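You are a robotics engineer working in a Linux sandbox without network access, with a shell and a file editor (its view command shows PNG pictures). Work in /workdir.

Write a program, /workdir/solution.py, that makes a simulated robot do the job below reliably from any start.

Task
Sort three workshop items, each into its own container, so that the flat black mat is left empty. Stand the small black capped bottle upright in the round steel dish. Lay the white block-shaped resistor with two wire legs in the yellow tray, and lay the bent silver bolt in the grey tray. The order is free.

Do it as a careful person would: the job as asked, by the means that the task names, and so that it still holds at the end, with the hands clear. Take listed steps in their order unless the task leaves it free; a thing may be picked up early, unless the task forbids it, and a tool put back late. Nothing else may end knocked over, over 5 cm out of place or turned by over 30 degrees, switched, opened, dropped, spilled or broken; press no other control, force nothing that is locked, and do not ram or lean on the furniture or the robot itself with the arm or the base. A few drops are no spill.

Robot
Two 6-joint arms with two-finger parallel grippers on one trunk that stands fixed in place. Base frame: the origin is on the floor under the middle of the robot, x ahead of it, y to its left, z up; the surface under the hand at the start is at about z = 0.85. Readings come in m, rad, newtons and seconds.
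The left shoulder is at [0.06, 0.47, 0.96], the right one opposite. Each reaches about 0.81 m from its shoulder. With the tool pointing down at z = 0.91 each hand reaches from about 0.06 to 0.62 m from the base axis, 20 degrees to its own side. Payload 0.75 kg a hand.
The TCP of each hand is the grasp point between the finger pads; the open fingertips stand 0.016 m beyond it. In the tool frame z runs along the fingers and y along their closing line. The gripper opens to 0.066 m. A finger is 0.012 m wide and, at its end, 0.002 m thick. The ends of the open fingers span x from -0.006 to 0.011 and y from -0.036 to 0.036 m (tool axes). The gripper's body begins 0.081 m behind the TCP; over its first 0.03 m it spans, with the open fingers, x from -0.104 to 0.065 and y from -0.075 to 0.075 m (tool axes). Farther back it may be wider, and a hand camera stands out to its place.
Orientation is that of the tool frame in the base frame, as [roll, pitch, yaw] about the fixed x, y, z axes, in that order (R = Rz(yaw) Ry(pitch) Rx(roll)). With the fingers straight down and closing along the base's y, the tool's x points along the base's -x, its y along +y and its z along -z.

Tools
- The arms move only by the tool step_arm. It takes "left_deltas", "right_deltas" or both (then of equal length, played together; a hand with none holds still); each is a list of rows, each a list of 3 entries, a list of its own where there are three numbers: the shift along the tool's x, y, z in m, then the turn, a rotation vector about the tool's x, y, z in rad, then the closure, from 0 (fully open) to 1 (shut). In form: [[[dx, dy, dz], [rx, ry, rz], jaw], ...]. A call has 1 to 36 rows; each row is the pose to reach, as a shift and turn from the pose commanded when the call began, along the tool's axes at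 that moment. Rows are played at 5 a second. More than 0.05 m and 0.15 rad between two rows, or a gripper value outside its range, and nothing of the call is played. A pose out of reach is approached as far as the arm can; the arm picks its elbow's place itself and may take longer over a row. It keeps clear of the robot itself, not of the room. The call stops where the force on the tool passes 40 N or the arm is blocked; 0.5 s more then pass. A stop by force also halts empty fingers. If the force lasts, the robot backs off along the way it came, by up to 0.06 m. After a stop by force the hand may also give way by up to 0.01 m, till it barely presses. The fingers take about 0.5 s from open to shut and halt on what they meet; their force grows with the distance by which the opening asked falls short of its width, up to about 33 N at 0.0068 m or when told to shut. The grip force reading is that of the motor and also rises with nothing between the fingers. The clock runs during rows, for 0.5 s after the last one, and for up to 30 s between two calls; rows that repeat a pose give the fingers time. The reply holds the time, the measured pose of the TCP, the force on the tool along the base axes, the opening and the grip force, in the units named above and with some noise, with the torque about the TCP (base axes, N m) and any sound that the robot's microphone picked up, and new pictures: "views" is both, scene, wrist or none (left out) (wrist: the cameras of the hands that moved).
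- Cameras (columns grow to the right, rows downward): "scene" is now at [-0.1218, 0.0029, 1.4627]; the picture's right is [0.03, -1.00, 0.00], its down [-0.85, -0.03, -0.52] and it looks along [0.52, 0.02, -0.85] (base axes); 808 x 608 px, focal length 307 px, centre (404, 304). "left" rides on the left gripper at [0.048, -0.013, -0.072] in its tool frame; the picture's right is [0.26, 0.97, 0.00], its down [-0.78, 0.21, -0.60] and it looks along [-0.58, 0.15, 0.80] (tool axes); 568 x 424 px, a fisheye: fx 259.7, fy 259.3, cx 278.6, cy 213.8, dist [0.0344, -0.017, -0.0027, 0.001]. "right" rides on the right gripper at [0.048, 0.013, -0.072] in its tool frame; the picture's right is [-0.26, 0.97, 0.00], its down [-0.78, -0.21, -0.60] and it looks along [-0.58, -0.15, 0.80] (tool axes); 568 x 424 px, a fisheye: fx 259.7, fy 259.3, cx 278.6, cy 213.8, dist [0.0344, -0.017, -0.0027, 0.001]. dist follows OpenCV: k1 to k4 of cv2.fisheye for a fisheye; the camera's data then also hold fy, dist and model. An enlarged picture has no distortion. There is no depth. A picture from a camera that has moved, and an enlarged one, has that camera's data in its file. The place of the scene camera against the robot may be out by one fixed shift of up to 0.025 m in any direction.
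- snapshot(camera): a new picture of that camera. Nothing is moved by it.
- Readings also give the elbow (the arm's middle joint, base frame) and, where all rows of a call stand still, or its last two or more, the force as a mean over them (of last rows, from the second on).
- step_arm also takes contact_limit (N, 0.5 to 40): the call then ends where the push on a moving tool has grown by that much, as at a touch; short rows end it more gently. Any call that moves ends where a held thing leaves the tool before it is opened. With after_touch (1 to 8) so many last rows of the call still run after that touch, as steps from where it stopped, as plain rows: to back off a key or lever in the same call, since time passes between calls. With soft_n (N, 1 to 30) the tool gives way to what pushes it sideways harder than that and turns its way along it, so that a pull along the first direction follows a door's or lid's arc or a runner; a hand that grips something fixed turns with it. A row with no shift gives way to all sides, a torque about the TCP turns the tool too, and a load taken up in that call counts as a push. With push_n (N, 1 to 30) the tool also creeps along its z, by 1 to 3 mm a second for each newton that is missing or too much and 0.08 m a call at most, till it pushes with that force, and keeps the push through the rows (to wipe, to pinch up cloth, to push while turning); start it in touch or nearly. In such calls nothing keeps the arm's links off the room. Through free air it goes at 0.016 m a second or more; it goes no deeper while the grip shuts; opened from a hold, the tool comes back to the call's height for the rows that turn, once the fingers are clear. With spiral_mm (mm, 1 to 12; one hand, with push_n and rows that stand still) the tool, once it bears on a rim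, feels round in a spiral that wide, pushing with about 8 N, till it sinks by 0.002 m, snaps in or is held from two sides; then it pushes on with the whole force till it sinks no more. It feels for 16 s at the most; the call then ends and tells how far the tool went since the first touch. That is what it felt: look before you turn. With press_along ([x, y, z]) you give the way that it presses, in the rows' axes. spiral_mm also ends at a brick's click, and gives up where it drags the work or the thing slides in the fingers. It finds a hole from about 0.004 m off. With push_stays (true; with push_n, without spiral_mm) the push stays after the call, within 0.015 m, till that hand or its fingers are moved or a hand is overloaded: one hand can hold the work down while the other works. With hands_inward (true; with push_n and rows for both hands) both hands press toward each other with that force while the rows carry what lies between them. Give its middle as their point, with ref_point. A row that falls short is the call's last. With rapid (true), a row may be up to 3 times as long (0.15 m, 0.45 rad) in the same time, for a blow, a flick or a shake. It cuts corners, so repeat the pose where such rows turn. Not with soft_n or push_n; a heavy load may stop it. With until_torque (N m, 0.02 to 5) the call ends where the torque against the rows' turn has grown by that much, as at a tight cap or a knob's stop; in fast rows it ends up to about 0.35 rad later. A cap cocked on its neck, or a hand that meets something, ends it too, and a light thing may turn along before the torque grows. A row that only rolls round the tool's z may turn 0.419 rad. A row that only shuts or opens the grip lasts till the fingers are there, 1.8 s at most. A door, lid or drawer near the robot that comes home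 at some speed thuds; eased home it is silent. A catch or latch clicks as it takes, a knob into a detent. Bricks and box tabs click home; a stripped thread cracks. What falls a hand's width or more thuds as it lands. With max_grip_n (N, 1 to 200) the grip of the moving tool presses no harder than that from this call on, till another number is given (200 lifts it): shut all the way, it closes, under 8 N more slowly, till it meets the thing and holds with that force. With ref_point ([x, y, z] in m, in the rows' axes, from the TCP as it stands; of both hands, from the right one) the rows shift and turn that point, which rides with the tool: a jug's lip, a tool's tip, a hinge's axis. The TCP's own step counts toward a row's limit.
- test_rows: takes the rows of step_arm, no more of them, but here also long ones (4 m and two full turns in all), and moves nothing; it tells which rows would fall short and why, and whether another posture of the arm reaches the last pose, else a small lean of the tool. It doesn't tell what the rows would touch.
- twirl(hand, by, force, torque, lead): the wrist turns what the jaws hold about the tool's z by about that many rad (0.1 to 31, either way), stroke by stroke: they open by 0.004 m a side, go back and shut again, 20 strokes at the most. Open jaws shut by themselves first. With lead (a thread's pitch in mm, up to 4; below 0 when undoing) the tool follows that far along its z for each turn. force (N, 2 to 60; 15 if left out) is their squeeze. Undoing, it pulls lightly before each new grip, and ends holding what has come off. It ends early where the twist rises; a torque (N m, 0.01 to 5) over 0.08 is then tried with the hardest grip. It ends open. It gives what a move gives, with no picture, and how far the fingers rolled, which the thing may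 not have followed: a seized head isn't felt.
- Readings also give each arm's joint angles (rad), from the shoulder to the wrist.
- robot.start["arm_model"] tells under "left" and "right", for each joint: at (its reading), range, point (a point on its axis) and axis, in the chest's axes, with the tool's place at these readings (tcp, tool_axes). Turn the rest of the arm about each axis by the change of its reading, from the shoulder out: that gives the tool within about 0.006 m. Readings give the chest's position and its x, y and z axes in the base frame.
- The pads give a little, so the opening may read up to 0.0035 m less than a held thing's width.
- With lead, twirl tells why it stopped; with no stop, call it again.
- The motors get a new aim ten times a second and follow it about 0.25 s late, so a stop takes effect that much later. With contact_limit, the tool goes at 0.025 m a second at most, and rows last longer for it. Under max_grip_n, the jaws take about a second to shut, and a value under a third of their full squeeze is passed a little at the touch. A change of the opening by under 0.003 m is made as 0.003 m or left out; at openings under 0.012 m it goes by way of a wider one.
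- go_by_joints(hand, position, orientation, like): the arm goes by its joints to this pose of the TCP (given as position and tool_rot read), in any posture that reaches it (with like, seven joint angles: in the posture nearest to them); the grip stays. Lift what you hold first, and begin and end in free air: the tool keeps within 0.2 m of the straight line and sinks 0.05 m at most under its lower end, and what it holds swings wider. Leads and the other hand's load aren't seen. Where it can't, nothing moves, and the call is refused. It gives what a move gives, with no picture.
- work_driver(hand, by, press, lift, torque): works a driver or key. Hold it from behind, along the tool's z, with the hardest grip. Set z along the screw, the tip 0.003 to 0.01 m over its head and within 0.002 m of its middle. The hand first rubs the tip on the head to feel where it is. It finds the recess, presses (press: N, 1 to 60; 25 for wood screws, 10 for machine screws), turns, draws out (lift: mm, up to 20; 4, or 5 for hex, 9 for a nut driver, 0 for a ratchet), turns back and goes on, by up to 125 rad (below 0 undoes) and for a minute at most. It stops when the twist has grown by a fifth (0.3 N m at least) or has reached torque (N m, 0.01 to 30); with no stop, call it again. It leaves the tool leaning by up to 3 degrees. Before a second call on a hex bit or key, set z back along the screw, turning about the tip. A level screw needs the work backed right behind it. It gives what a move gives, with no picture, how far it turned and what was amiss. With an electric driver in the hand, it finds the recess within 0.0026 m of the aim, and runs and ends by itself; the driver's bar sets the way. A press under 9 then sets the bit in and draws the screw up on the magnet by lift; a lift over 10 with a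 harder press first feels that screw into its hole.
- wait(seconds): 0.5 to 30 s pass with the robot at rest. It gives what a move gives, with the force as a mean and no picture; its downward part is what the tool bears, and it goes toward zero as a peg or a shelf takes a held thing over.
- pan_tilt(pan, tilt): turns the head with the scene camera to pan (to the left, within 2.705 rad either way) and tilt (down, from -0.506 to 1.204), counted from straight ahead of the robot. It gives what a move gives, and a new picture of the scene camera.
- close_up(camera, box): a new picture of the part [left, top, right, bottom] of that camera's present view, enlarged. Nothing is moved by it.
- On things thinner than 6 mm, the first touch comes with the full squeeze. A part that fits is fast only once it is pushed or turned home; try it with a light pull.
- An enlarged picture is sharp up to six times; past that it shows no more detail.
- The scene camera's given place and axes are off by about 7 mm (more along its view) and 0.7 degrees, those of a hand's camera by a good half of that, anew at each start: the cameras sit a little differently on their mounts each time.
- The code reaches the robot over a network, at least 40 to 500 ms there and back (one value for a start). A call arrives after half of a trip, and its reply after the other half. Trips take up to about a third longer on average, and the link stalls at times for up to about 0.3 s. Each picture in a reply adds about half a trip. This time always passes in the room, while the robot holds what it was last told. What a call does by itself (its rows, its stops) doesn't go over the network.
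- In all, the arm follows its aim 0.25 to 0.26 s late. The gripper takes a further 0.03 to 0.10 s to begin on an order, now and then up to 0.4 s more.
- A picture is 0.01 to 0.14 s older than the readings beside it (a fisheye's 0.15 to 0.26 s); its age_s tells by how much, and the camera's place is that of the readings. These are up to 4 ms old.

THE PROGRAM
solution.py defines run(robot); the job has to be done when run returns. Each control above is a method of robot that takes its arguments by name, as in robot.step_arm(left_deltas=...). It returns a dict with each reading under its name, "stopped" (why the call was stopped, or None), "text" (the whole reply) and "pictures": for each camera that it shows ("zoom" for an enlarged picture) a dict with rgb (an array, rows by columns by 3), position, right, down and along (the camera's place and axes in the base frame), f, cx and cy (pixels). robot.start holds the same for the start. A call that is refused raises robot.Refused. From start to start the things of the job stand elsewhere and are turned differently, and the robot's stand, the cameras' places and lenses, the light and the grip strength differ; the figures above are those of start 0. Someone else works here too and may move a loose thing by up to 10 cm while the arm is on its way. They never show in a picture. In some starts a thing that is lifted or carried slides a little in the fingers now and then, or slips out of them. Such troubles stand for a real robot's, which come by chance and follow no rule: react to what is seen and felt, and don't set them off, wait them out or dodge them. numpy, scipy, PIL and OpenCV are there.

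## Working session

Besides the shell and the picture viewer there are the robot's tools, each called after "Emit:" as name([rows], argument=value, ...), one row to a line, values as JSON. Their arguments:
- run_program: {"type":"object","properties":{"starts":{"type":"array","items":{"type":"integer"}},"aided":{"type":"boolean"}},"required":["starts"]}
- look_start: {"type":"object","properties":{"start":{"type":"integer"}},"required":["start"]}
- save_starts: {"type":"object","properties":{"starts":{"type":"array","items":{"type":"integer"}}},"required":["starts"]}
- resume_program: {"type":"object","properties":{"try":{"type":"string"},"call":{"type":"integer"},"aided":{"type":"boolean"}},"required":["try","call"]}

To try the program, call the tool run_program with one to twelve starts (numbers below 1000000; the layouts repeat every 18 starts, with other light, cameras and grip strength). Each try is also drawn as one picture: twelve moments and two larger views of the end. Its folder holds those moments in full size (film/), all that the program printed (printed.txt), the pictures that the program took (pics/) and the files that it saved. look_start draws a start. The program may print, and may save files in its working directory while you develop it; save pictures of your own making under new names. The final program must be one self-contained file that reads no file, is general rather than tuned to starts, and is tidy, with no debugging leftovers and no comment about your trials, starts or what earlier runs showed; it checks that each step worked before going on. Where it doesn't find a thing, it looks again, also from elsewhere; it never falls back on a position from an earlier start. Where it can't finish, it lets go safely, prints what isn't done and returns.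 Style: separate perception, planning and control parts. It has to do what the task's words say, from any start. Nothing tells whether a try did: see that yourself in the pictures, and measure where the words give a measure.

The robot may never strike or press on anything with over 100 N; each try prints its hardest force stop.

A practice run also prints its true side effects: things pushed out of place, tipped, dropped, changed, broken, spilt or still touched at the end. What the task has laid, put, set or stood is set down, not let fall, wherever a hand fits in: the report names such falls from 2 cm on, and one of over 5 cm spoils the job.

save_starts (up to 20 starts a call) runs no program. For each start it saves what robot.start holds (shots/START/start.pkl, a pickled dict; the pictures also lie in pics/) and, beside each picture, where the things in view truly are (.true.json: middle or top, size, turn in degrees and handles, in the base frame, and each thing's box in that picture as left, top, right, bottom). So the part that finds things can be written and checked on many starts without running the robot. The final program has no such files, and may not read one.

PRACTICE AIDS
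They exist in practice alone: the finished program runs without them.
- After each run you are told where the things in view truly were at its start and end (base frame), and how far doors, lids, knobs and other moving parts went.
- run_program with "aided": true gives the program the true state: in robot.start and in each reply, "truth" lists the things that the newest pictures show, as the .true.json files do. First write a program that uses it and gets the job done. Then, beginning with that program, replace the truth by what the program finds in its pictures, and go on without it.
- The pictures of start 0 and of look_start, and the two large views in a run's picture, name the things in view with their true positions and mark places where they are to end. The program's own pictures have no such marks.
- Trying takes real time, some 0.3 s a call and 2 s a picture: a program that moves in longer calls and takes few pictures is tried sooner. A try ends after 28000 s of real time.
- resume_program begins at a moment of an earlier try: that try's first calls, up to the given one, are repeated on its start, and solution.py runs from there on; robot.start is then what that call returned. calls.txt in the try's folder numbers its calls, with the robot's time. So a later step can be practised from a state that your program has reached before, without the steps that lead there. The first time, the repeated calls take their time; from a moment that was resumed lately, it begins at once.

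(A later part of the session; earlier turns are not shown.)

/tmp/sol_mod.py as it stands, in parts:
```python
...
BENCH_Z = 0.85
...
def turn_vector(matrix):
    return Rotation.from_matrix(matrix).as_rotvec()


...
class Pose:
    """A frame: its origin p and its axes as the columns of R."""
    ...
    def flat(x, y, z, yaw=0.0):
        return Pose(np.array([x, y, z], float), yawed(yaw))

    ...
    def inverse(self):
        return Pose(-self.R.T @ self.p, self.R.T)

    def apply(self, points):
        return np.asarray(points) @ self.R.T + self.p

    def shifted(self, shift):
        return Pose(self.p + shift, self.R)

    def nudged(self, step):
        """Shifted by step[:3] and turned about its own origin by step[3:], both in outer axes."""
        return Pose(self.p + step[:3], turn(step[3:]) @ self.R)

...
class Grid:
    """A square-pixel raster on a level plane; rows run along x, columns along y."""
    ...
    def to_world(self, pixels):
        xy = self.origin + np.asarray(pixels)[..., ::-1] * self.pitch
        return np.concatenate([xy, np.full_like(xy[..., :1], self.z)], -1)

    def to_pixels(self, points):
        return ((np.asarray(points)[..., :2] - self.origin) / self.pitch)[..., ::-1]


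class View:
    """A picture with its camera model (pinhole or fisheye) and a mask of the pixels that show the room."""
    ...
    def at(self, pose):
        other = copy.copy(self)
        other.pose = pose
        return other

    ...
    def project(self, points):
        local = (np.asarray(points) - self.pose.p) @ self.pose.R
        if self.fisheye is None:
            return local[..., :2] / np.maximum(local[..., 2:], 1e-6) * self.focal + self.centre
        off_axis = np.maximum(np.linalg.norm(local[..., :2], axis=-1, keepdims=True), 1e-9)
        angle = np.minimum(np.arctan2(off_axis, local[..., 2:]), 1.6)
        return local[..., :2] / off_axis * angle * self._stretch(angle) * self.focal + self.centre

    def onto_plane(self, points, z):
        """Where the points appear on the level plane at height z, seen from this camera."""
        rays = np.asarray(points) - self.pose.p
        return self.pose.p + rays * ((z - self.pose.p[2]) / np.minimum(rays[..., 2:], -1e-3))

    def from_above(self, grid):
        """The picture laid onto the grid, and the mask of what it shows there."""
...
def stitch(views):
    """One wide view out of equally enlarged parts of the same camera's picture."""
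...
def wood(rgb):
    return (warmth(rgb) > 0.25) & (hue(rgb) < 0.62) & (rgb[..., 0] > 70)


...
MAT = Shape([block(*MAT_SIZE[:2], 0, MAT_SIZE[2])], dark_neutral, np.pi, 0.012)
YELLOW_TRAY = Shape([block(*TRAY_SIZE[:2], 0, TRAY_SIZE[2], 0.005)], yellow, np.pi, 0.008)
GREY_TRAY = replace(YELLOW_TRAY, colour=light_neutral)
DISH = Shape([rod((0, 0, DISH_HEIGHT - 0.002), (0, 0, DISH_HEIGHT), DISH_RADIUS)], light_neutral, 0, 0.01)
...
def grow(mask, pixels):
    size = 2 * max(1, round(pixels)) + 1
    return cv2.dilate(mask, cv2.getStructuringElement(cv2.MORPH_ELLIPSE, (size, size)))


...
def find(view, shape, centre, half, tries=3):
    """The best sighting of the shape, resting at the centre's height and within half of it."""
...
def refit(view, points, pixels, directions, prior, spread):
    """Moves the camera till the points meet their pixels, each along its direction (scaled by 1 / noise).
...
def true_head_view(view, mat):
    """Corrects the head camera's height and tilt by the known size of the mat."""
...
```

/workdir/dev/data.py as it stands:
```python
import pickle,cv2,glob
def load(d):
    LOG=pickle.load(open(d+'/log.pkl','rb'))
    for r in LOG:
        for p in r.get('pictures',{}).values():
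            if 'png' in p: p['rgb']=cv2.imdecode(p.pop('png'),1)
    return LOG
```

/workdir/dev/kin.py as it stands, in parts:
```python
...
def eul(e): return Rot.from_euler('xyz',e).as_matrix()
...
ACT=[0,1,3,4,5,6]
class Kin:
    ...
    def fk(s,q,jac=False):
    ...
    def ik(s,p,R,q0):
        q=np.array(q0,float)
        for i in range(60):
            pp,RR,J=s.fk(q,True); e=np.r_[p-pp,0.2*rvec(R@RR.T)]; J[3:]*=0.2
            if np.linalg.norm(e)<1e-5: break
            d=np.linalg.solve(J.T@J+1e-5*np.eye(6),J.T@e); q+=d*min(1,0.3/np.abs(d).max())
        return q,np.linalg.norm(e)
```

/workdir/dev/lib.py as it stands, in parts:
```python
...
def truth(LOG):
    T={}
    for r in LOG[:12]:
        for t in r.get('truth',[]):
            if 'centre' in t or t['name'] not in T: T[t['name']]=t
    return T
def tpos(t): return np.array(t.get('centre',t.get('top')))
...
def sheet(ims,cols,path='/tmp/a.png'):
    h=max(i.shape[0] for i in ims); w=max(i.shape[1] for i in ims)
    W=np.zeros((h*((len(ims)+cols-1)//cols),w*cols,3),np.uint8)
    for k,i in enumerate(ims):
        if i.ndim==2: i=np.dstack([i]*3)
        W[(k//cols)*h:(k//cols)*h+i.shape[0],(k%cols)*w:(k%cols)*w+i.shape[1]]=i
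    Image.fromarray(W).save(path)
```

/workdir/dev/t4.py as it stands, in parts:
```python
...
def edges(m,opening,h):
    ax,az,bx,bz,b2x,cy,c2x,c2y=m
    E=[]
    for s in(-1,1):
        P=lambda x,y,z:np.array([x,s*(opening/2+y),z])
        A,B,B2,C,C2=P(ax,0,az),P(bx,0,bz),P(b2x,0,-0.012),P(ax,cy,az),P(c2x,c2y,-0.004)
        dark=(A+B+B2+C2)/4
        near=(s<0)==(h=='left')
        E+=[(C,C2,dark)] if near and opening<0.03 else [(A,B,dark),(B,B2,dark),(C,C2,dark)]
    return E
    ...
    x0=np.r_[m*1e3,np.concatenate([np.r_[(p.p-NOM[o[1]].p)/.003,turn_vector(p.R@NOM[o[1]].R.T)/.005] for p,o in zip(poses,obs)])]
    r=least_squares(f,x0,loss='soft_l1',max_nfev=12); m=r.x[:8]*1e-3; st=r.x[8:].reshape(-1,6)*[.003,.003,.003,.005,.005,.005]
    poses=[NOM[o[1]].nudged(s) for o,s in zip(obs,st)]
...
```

View /tmp/a.png

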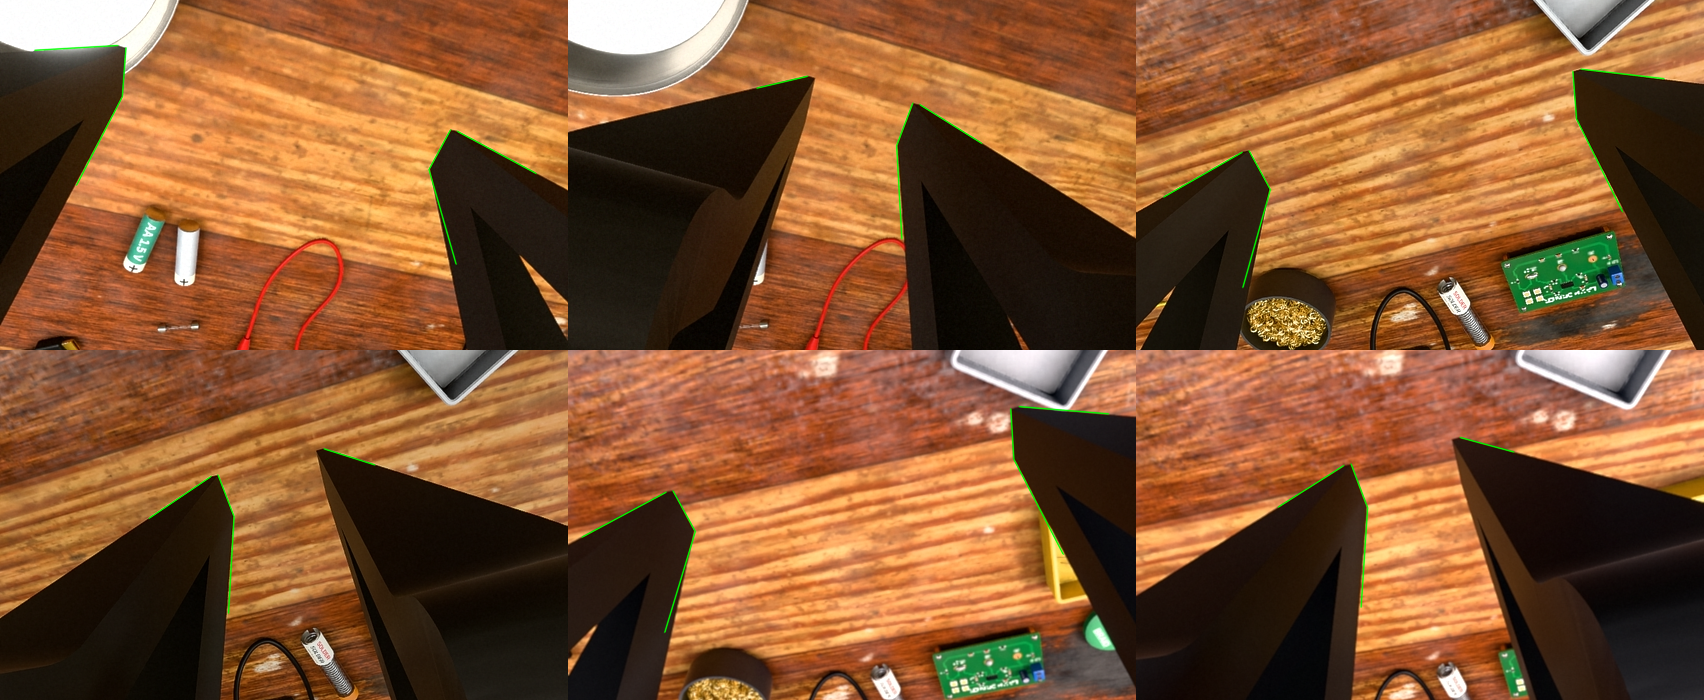

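```bash
cd /workdir/dev; sed -i 's/ax,az,bx,bz,b2x,cy,c2x,c2y=m/ax,ay,bx,b2y,b2x,cy,c2x,c2y=m; az=bz=0.016/; s/P(ax,0,az),P(bx,0,bz),P(b2x,0,-0.012)/P(ax,ay,az),P(bx,ay,bz),P(b2x,b2y,-0.012)/; s/^m=np.array.*/m=np.array([0.0087,0,-0.0015,-0.0005,-0.005,0.0014,0.013,0.0097])/; s/max_nfev=12/max_nfev=30/' t4.py; python3 t4.py | head -5
cd ../src; cat > p4_map.py <<'E'
def grain(view, grid):
    """The wood's pattern on the grid with even contrast, zero off the wood, and the mask of the wood."""
    rgb, clear = view.from_above(grid)
    mask = cv2.erode(cv2.morphologyEx(wood(rgb).astype(np.float32), cv2.MORPH_CLOSE, np.ones((3, 3))) * clear,
                     np.ones((5, 5)))

    def smooth(values, sigma):
        return (cv2.GaussianBlur(values * mask, (0, 0), sigma)
                / np.maximum(cv2.GaussianBlur(mask, (0, 0), sigma), 1e-3))

    shade = np.log(rgb[..., 0] + 2 * rgb[..., 1] + 30)
    detail = smooth(shade, 0.9) - smooth(shade, 4)
    return mask * detail / np.sqrt(smooth(detail ** 2, 8) + 1e-4), mask


class BenchMap:
    """The bench top as the head camera sees it; places other views by their wood grain."""

    def __init__(self, view):
        self.view = view

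    def _correlations(self, view, pitch, reach):
        """Patches of wood: their places as the view has them, and how well they match the map when shifted."""
        half, shifts = 16, round(reach / pitch)
        foot = view.pose.p + 0.04 * view.pose.R[:, 2]
        span = np.clip(1.8 * (view.pose.p[2] - BENCH_Z), 0.2, 0.32)
        grid = Grid(foot, span, pitch, BENCH_Z)
        seen, mask = grain(view, grid)
        known, known_mask = grain(self.view, Grid(foot, (grid.count // 2 + shifts - 0.5) * pitch, pitch, BENCH_Z))
        places, scores = [], []
        for row, column in itertools.product(*(range(half, count - half, 20) for count in grid.count)):
            patch = np.s_[row - half:row + half + 1, column - half:column + half + 1]
            window = np.s_[row - half:row + half + 1 + 2 * shifts, column - half:column + half + 1 + 2 * shifts]
            if mask[patch].mean() > 0.6 and known_mask[window].mean() > 0.4:
                places.append(grid.to_world((column, row)))
                scores.append(cv2.matchTemplate(known[window], seen[patch], cv2.TM_CCORR)
                              / (np.sum(seen[patch] ** 2) + 0.2 * seen[patch].size))
        return np.array(places), np.array(scores)

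    def _search(self, view, spread):
        """Among poses that fit the best matches of a few patches, the one that suits all patches best."""
        pitch, reach = 0.0018, 0.045
        places, scores = self._correlations(view, pitch, reach)
        if len(places) < 8:
            return view
        count, middle, unit = len(places), scores.shape[1] // 2, np.repeat(spread, 3)
        rays = (places - view.pose.p) @ view.pose.R
        slopes = np.stack([view.at(moved := view.pose.nudged(1e-3 * step)).onto_plane(moved.apply(rays), BENCH_Z)
                           - places for step in np.diag(unit)], -1)[:, :2] / (1e-3 * pitch)
        peaks = np.array(np.unravel_index(scores.reshape(count, -1).argmax(1), scores.shape[1:])).T - middle
        chance = np.maximum(scores.max((1, 2)), 0.01) ** 3
        chosen = np.random.default_rng(0).choice(count, (4000, 3), p=chance / chance.sum())
        system, wanted = slopes[chosen].reshape(-1, 6, 6), peaks[chosen].reshape(-1, 6, 1)
        steps = np.linalg.solve(system.transpose(0, 2, 1) @ system + np.eye(6),
                                system.transpose(0, 2, 1) @ wanted)[..., 0]
        cells = np.rint(np.einsum("pij,hj->ihp", slopes, steps)).astype(int) + middle + 1
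        tolerant = np.pad([grow(score, 1) for score in scores], ((0, 0), (1, 1), (1, 1)))
        support = tolerant[(np.arange(count), *np.clip(cells, 0, 2 * middle + 2))].sum(1)
        return view.at(view.pose.nudged(steps[np.argmax(support - 0.1 * np.sum(steps ** 2, 1))] * unit))

    def _polish(self, view, prior, spread, pitch, reach):
        """Fits the pose to the patches' best matches; also counts the patches that agree with it."""
        points, pixels, directions = [], [], []
        for place, score in zip(*self._correlations(view, pitch, reach)):
            row, column = np.unravel_index(score.argmax(), score.shape)
            if score.max() < 0.3 or min(row, column) == 0 or max(row, column) == len(score) - 1:
                continue
            near = score[row - 1:row + 2, column - 1:column + 2]
            mixed = (near[2, 2] + near[0, 0] - near[0, 2] - near[2, 0]) / 4
            bends, axes = np.linalg.eigh(-np.array([[np.diff(near[:, 1], 2)[0], mixed],
                                                    [mixed, np.diff(near[1], 2)[0]]]))
            if bends[0] < 0.004:
                continue
            slope = np.array([near[2, 1] - near[0, 1], near[1, 2] - near[1, 0]]) / 2
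            shift = np.array([row, column]) - len(score) // 2 + np.clip(axes @ (slope @ axes / bends), -1, 1)
            pixel = view.project(place)
            to_cells = np.linalg.inv((view.project(place + pitch * np.eye(3)[:2]) - pixel).T)
            for bend, axis in zip(bends, axes.T):
                points.append(place + np.r_[shift * pitch, 0])
                pixels.append(pixel)
                directions.append(axis @ to_cells * min(3.0, 8 * np.sqrt(bend)))
        if len(points) < 12:
            return view, 0
        view, misses = refit(view, np.array(points), np.array(pixels), np.array(directions), prior, spread)
        return view, int(np.sum(misses.reshape(-1, 2).max(1) < 2))

    def place(self, view, spread):
        """The view with its camera where it truly is, or None; spread tells how far off it may be."""
        prior = view.pose
        view = self._search(view, spread)
        for pitch, reach in ((0.0016, 0.008), (0.0011, 0.004)):
            view, agreeing = self._polish(view, prior, spread, pitch, reach)
        self.agreeing = agreeing
        return view if agreeing >= 15 else None


E
cd ../dev; cat > t5.py <<'E'
from lib import *
from kin import eul
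MO=pickle.load(open('/tmp/mounts.pkl','rb'))
for d in sorted(glob.glob('../runs/004*'))[int(sys.argv[1]):int(sys.argv[2])]:
    LOG=load(d); T=truth(LOG)
    v0=stitch([View(r['pictures']['zoom']) for r in LOG if r.get('tag')=='tile'])
    v=true_head_view(v0,find(v0,MAT,(0.38,0,0.85),(0.22,0.55)).pose); B=BenchMap(v); print(d)
    for i,r in enumerate(LOG):
        if 'cmd' not in r or not r.get('pictures'): continue
        h=r['cmd'][0]; tool=Pose(np.array(r[h+'_position']),eul(r[h+'_tool_rot'])); t0=time.time()
        w=View(r['pictures'][h]).at(tool@MO[d,h]); w2=B.place(w,(0.02,0.07))
        if w2 is None: print(i,h,r['cmd'][3],'FAIL',B.agreeing); continue
        tt=w2.pose@MO[d,h].inverse()
        print(i,h[0],r['cmd'][3][:6].ljust(6),'z%.3f'%tool.p[2],'n',B.agreeing,'dp',((tt.p-tool.p)*1e3).round(1),'dR',np.degrees(turn_vector(tt.R@tool.R.T)),'dRtool',np.degrees(turn_vector(tool.R.T@tt.R)),'%.1fs'%(time.time()-t0))
E
python3 t5.py 0 4
```

```text
[ 8.67 -0.08 -1.25  1.85 -9.66  1.7  12.73 10.35] 0.05388033451809731 0.992710864283235
[  8.66  -0.09  -1.22   2.55 -11.     1.82  12.72  10.47] 0.06686158564723121 0.9916579770594369
[  8.66  -0.11  -1.2    2.61 -11.1    1.84  12.71  10.57] 0.09975434880174872 0.9937413073713491
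[  8.65  -0.11  -1.2    2.62 -11.13   1.85  12.69  10.6 ] 0.14535042762035216 0.9958246346555324
[  8.64  -0.11  -1.21   2.62 -11.13   1.86  12.68  10.61] 0.16505908081195775 0.9982584465343086
../runs/004_start20
11 l fing   z1.045 n 188 dp [ 3.3 -3.8  0.7] dR [0.95 2.72 2.16] dRtool [-0.92  2.74 -2.14] 0.4s
13 l fing   z1.045 n 137 dp [ 3.  -3.9  0.8] dR [0.97 2.64 2.14] dRtool [-0.94  2.67 -2.12] 0.3s
16 l dish   z0.987 n 124 dp [ 7.1 -1.2  2.7] dR [1.17 2.54 2.03] dRtool [ 1.19  2.54 -2.02] 0.4s
17 l dish   z0.938 n 88 dp [ 7.4 -1.5  1.7] dR [1.38 2.75 2.19] dRtool [ 1.21  2.84 -2.18] 0.3s
23 l flux b z0.969 n 110 dp [10.5  0.3  3.9] dR [0.21 1.69 1.59] dRtool [ 0.08  1.35 -1.89] 0.3s
24 l flux b z0.936 n 74 dp [10.2  1.1 -2.5] dR [1.21 2.76 1.83] dRtool [-0.4   2.74 -2.19] 0.2s
30 r fing   z1.046 n 139 dp [ 6.5 -6.  -0.5] dR [ 0.07  0.82 -2.21] dRtool [-0.1   0.82  2.21] 0.3s
32 r fing   z1.045 n 124 dp [ 6.1 -6.  -0.7] dR [ 0.08  0.62 -2.23] dRtool [-0.11  0.62  2.23] 0.3s
35 r scrap  z0.970 n 129 dp [  6.8 -10.5   0.9] dR [-0.09  1.44 -2.17] dRtool [-1.26  0.7   2.17] 0.3s
36 r scrap  z0.910 n 92 dp [  7.  -11.1   0.7] dR [-0.16  1.53 -2.36] dRtool [-1.31  0.8   2.36] 0.2s
42 r parts  z0.969 n 131 dp [  6.6 -13.3  -0.3] dR [-0.47  1.   -1.92] dRtool [-0.23  1.09  1.92] 0.3s
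43 r parts  z0.909 n 67 dp [  7.9 -13.9   1.1] dR [-0.45  1.24 -2.1 ] dRtool [-0.39  1.26  2.1 ] 0.2s
49 r bent b z0.966 n 78 dp [  8.2 -15.1   1.1] dR [-0.45  1.24 -1.77] dRtool [ 1.35 -0.1   1.74] 0.3s
50 r bent b z0.938 n 70 dp [  8.1 -15.    0.8] dR [-0.48  1.25 -1.85] dRtool [ 1.37 -0.13  1.82] 0.2s
../runs/004_start21
11 l fing   z1.046 n 132 dp [  5.7 -10.3  -0.4] dR [2.66 0.73 0.52] dRtool [-2.65  0.73 -0.57] 0.4s
13 l fing   z1.047 n 118 dp [  5.7 -11.2  -1. ] dR [2.77 0.6  0.62] dRtool [-2.76  0.61 -0.67] 0.4s
16 l dish   z0.991 n 152 dp [ 7.6 -8.3 -0.5] dR [ 2.43 -0.01 -0.02] dRtool [-2.25  0.92  0.  ] 0.3s
17 l dish   z0.941 n 107 dp [ 8.2 -9.  -0.5] dR [ 2.39  0.2  -0.4 ] dRtool [-2.14  1.1   0.39] 0.3s
23 l flux b z0.983 n 83 dp [ 9.1 -8.5 -0.1] dR [ 2.97 -0.74  0.81] dRtool [-2.97 -0.62 -0.92] 0.3s
24 l flux b z0.943 n 61 dp [ 9.3 -8.1 -0.3] dR [ 3.02 -0.62  0.59] dRtool [-3.01 -0.51 -0.73] 0.2s
30 r fing   z1.045 n 184 dp [  8.7 -13.   -0.6] dR [-3.28 -1.79 -2.74] dRtool [ 3.24 -1.75  2.81] 0.3s
32 r fing   z1.046 n 161 dp [  8.8 -12.5  -1. ] dR [-3.35 -1.78 -2.75] dRtool [ 3.31 -1.75  2.82] 0.3s
35 r scrap  z0.969 n 93 dp [ 11.1 -14.2   0.6] dR [-3.02 -1.6  -2.37] dRtool [-0.94 -3.27  2.39] 0.3s
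36 r scrap  z0.908 n 55 dp [ 11.  -14.2   0.3] dR [-2.94 -1.35 -1.91] dRtool [-0.7  -3.14  1.94] 0.2s
42 r parts  z0.939 n 63 dp [  9.5 -12.8  -1.3] dR [-2.75 -1.22 -2.84] dRtool [3.21 1.03 2.39] 0.2s
43 r parts  z0.884 n 43 dp [  9.5 -12.9  -0.9] dR [-2.36 -1.06 -2.16] dRtool [2.75 0.86 1.77] 0.1s
49 r bent b z0.962 n 76 dp [  8.6 -12.8  -2.1] dR [-2.68 -1.08 -3.37] dRtool [3.29 0.67 2.91] 0.3s
50 r bent b z0.939 n 42 dp [  8.3 -13.5  -1.1] dR [-2.41 -1.24 -2.91] dRtool [3.1  0.38 2.45] 0.2s
../runs/004_start26
11 l fing   z1.049 n 139 dp [ 4.4 -4.1  4. ] dR [ 7.49  1.19 -1.93] dRtool [-7.49  1.19  1.94] 0.3s
13 l fing   z1.048 n 89 dp [ 4.6 -4.8  3.9] dR [ 7.58  1.27 -1.95] dRtool [-7.57  1.27  1.96] 0.3s
16 l dish   z0.991 n 119 dp [11.1 -4.4  2.3] dR [ 7.2  -1.61 -3.46] dRtool [-5.66 -4.74  3.46] 0.3s
17 l dish   z0.941 n 77 dp [11.  -5.8  2.2] dR [ 6.83 -1.45 -4.67] dRtool [-5.4  -4.43  4.66] 0.2s
23 l flux b z1.000 n 122 dp [ 10.2 -10.5   1.9] dR [ 6.25 -3.68 -2.34] dRtool [-0.3  -7.25  2.31] 0.3s
24 l flux b z0.964 n 115 dp [ 10.3 -11.    1.6] dR [ 6.2  -3.59 -3.13] dRtool [-0.35 -7.17  3.09] 0.3s
30 r fing   z1.044 n 179 dp [  4.2 -14.5   3.7] dR [2.15 2.31 2.24] dRtool [-2.14  2.28 -2.28] 0.3s
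32 r fing   z1.044 n 174 dp [  4.8 -14.3   3.7] dR [2.18 2.27 2.31] dRtool [-2.15  2.23 -2.36] 0.4s
35 r scrap  z0.945 n 104 dp [  5.9 -15.2   4. ] dR [2.2  2.76 2.11] dRtool [-3.2   1.18 -2.3 ] 0.3s
36 r scrap  z0.890 n 51 dp [  5.4 -15.2   4. ] dR [2.26 2.61 1.67] dRtool [-3.21  1.05 -1.82] 0.1s
42 r parts  z0.970 n 151 dp [  4.1 -13.5   2.7] dR [2.24 2.32 1.21] dRtool [-2.35  2.2  -1.25] 0.4s
43 r parts  z0.912 n 95 dp [  4.6 -13.7   2.3] dR [2.1  2.23 0.68] dRtool [-2.2   2.13 -0.7 ] 0.2s
49 r bent b z0.958 n 85 dp [  8.1 -17.7   4.8] dR [1.29 2.1  1.99] dRtool [ 2.15  2.19 -0.79] 0.3s
50 r bent b z0.921 n 68 dp [  8.4 -17.4   4.8] dR [1.24 2.12 1.58] dRtool [ 2.05  2.03 -0.45] 0.2s
../runs/004_start27
11 l fing   z1.046 n 137 dp [  9.9 -10.7  -2.6] dR [-1.68 -1.29  0.63] dRtool [ 1.69 -1.28 -0.62] 0.3s
13 l fing   z1.046 n 112 dp [  9.6 -10.7  -2.8] dR [-1.67 -1.39  0.76] dRtool [ 1.68 -1.39 -0.74] 0.3s
16 l dish   z0.990 n 81 dp [ 12.9 -11.3  -3.1] dR [-1.68 -0.68  0.9 ] dRtool [-0.05 -1.81 -0.9 ] 0.3s
17 l dish   z0.939 n 60 dp [ 13.6 -10.9   0.2] dR [-1.86 -0.41  0.83] dRtool [ 0.27 -1.89 -0.83] 0.2s
23 l flux b z0.973 n 91 dp [12.5 -7.8 -0. ] dR [-1.64 -0.95  0.72] dRtool [ 1.62 -1.   -0.7 ] 0.3s
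24 l flux b z0.939 n 63 dp [13.3 -8.3 -0.2] dR [-1.68 -0.83  0.73] dRtool [ 1.67 -0.88 -0.71] 0.2s
30 r fing   z1.047 n 141 dp [14.9 -4.   1.9] dR [0.91 0.71 2.  ] dRtool [-0.88  0.69 -2.02] 0.3s
32 r fing   z1.048 n 120 dp [14.6 -3.9  1.5] dR [0.9  0.65 2.02] dRtool [-0.88  0.63 -2.04] 0.3s
35 r scrap  z0.970 n 127 dp [15.8 -5.1  1. ] dR [0.35 1.07 1.53] dRtool [-1.    0.5  -1.54] 0.3s
36 r scrap  z0.910 n 70 dp [16.5 -5.4  1.1] dR [0.31 1.11 1.13] dRtool [-1.    0.56 -1.14] 0.2s
42 r parts  z0.965 n 51 dp [17.2 -4.5  1.6] dR [0.5  0.88 1.92] dRtool [-0.42  0.89 -1.94] 0.3s
43 r parts  z0.906 n 64 dp [17. -6.  2.] dR [0.66 0.67 1.82] dRtool [-0.61  0.69 -1.83] 0.2s
49 r bent b z0.961 n 67 dp [15.5 -8.4  2.9] dR [-0.13  1.39  2.12] dRtool [-1.59  0.37 -1.95] 0.2s
50 r bent b z0.930 n 30 dp [16.4 -8.9  2.8] dR [-0.06  1.64  1.97] dRtool [-1.82  0.36 -1.77] 0.2s
```

```bash
cd /workdir/dev; python3 t5.py 4 7 | awk '{print $1,$2,$3,$4,$5,$6,$7}' | grep -E "FAIL|runs| n [1-4]?[0-9] " ; cat > t6.py <<'E'
from lib import *
from kin import eul
MO=pickle.load(open('/tmp/mounts.pkl','rb'))
ims=[];ims2=[]
for d in sorted(glob.glob('../runs/004*')):
    LOG=load(d); T=truth(LOG)
    v0=stitch([View(r['pictures']['zoom']) for r in LOG if r.get('tag')=='tile'])
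    v=true_head_view(v0,find(v0,MAT,(0.38,0,0.85),(0.22,0.55)).pose); B=BenchMap(v)
    A=np.array([find(v,sh,(0.38,0,0.85),(0.22,0.55)).pose.p[:2] for sh in(DISH,YELLOW_TRAY,GREY_TRAY)])@[1,1j]
    Bt=np.array([tpos(T[n])[:2] for n in('dish','parts tray','scrap tray')])@[1,1j]; k=np.vdot(Bt-Bt.mean(),A-A.mean())/np.vdot(Bt-Bt.mean(),Bt-Bt.mean())
    def tru(n):
        z=(tpos(T[n])[:2]@[1,1j]-Bt.mean())*k+A.mean(); return Pose.flat(z.real,z.imag,0.859,np.radians(T[n]['yaw'])+np.angle(k))
    r=LOG[49]; h='right'; tool=Pose(np.array(r[h+'_position']),eul(r[h+'_tool_rot']))
    w=B.place(View(r['pictures'][h]).at(tool@MO[d,h]),(0.02,0.07))
    for n,out in(('bent bolt',ims),('power resistor',ims2)):
        P=tru(n); row=[]
        for vv in(w,v):
            g=Grid((0,0),(0.026,0.045) if n=='bent bolt' else (0.04,0.012),0.00025,0.0045)
            im=vv.at(P.inverse()@vv.pose).from_above(g)[0].astype(np.uint8)
            for a in np.arange(-0.04,0.041,0.01):
                for b in np.arange(-0.04,0.041,0.01):
                    cv2.circle(im,tuple(np.rint(g.to_pixels([a,b])).astype(int).tolist()),2 if abs(a)+abs(b)<1e-6 else 0,(0,255,0),2)
            row.append(im if n=='bent bolt' else im.transpose(1,0,2))
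        out.append(np.vstack(row))
sheet([np.vstack([a,np.pad(b,((0,0),(0,a.shape[1]-b.shape[1]),(0,0)))]) for a,b in zip(ims,ims2)][:4],4)
E
python3 t6.py
cat > t7.py <<'E'
from lib import *
from kin import *
# joint lag against direction of motion and gravity lever
rows=[]
for d in sorted(glob.glob('../runs/004*')):
    LOG=pickle.load(open(d+'/log.pkl','rb')); s=LOG[0]
    for h in('left','right'):
        K=Kin(s,h); prev=None; ok=False
        for r in LOG:
            if 'cmd' not in r or r['cmd'][0]!=h: continue
            _,p,R,tag=r['cmd']; q=np.array(r[h+'_joint angles'])[ACT]
            qm,_=K.ik(np.array(r[h+'_position']),eul(r[h+'_tool_rot']),q); qc,e=K.ik(p,R,q)
            if tag=='joints': ok=True
            if e>1e-3 or qc[2]<0.4 or r['stopped'] or abs(qc-qm)[[0,5]].max()>0.02: ok=False
            if ok and prev is not None:
                pp,RR,J=K.fk(q,True); W=pp-0.2*RR[:,2]; el=np.array(r[h+'_elbow']); sh=K.pt[1]
                rows.append((d[-2:]+h[0],qc-qm,q-prev,np.hypot(*(W-sh)[:2]),np.hypot(*(W-el)[:2]),tag))
            prev=q
pickle.dump(rows,open('/tmp/lag.pkl','wb'))
L=np.array([r[1] for r in rows]);D=np.array([r[2] for r in rows]);X=np.array([r[3] for r in rows]); ID=np.array([r[0] for r in rows]); tag=np.array([r[5] for r in rows])
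for j in range(6):
    for sg in(1,-1):
        m=(sg*D[:,j]>0.008)&(abs(D[:,j])<0.3); A=np.c_[np.ones(m.sum()),X[m]-0.45]; c=np.linalg.lstsq(A,L[m,j],rcond=None)[0]
        res=L[m,j]-A@c
        print(j,sg,m.sum(),(c*1e3).round(1),'sd %.1f'%(res.std()*1e3),'per arm',[round(res[ID[m]==i].mean()*1e3) for i in sorted(set(ID[m]))])
    m=abs(D[:,j])<0.003; print('   stuck range',np.percentile(L[m,j],[2,50,98])*1e3)
E
python3 t7.py
```

```text
../runs/004_start30      
43 r parts z0.908 n 34 dp
../runs/004_start33      
43 r parts z0.897 n 35 dp
../runs/004_start35      
0 1 47 [ 1.9 -5.9] sd 2.7 per arm [0, 1, 0, 1, -1, 0, -2, 1, 1, 0, 2, 0, 1, -3]
0 -1 23 [-2.6 -9. ] sd 2.0 per arm [0, 0, 1, -3, 0, -3, 1, -1, 1, 2, 0, -1]
   stuck range [-4.92  0.91  7.48]
1 1 72 [ -4.7 -41.1] sd 2.9 per arm [-1, 1, 0, -3, -2, -1, 0, 0, 0, 1, 0, 1, 2, 1]
1 -1 31 [-38.6 -81.2] sd 3.3 per arm [1, -1, -2, -3, -2, -2, 4, 0, -1, 3, -2, 1]
   stuck range [-39.78 -13.91   3.94]
2 1 73 [ 0.3 17.5] sd 5.6 per arm [1, -3, 1, 5, 0, 0, 0, 2, 4, 3, -6, -7, 2]
2 -1 80 [-14.9   4. ] sd 4.8 per arm [0, -1, 2, 2, 2, -2, 1, -1, 2, 0, 6, -1, -3, -3]
   stuck range [-17.55  -7.33  -1.07]
3 1 1 [ 0.7 -0.2] sd 0.0 per arm [0]
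3 -1 11 [-187.2 -785.9] sd 1.6 per arm [1, -1, -3, 0, 1, 0, -1, -2, 0, 1, 4]
   stuck range [-3.52 -0.37  2.85]
4 1 77 [ 3.2 -8.4] sd 4.3 per arm [0, 0, 1, -1, -1, 0, 1, -1, -3, -1, -1, 5, 3, -1]
4 -1 80 [-3.4 -3.2] sd 4.0 per arm [1, 3, -3, -1, 2, 8, 2, 0, -1, -2, -1, 3, 2, -3]
   stuck range [-6.31 -1.34  8.97]
5 1 35 [ 2.  -6.6] sd 3.1 per arm [-1, 2, -4, 2, 0, -2, -5, 0, 2, 0, 4, -4, -3, 0]
5 -1 25 [ -3.7 -21.5] sd 2.5 per arm [0, -1, -1, -1, 1, -6, 2, -1, 2, -2, -1, 1]
   stuck range [-6.84  0.32  8.84]
```

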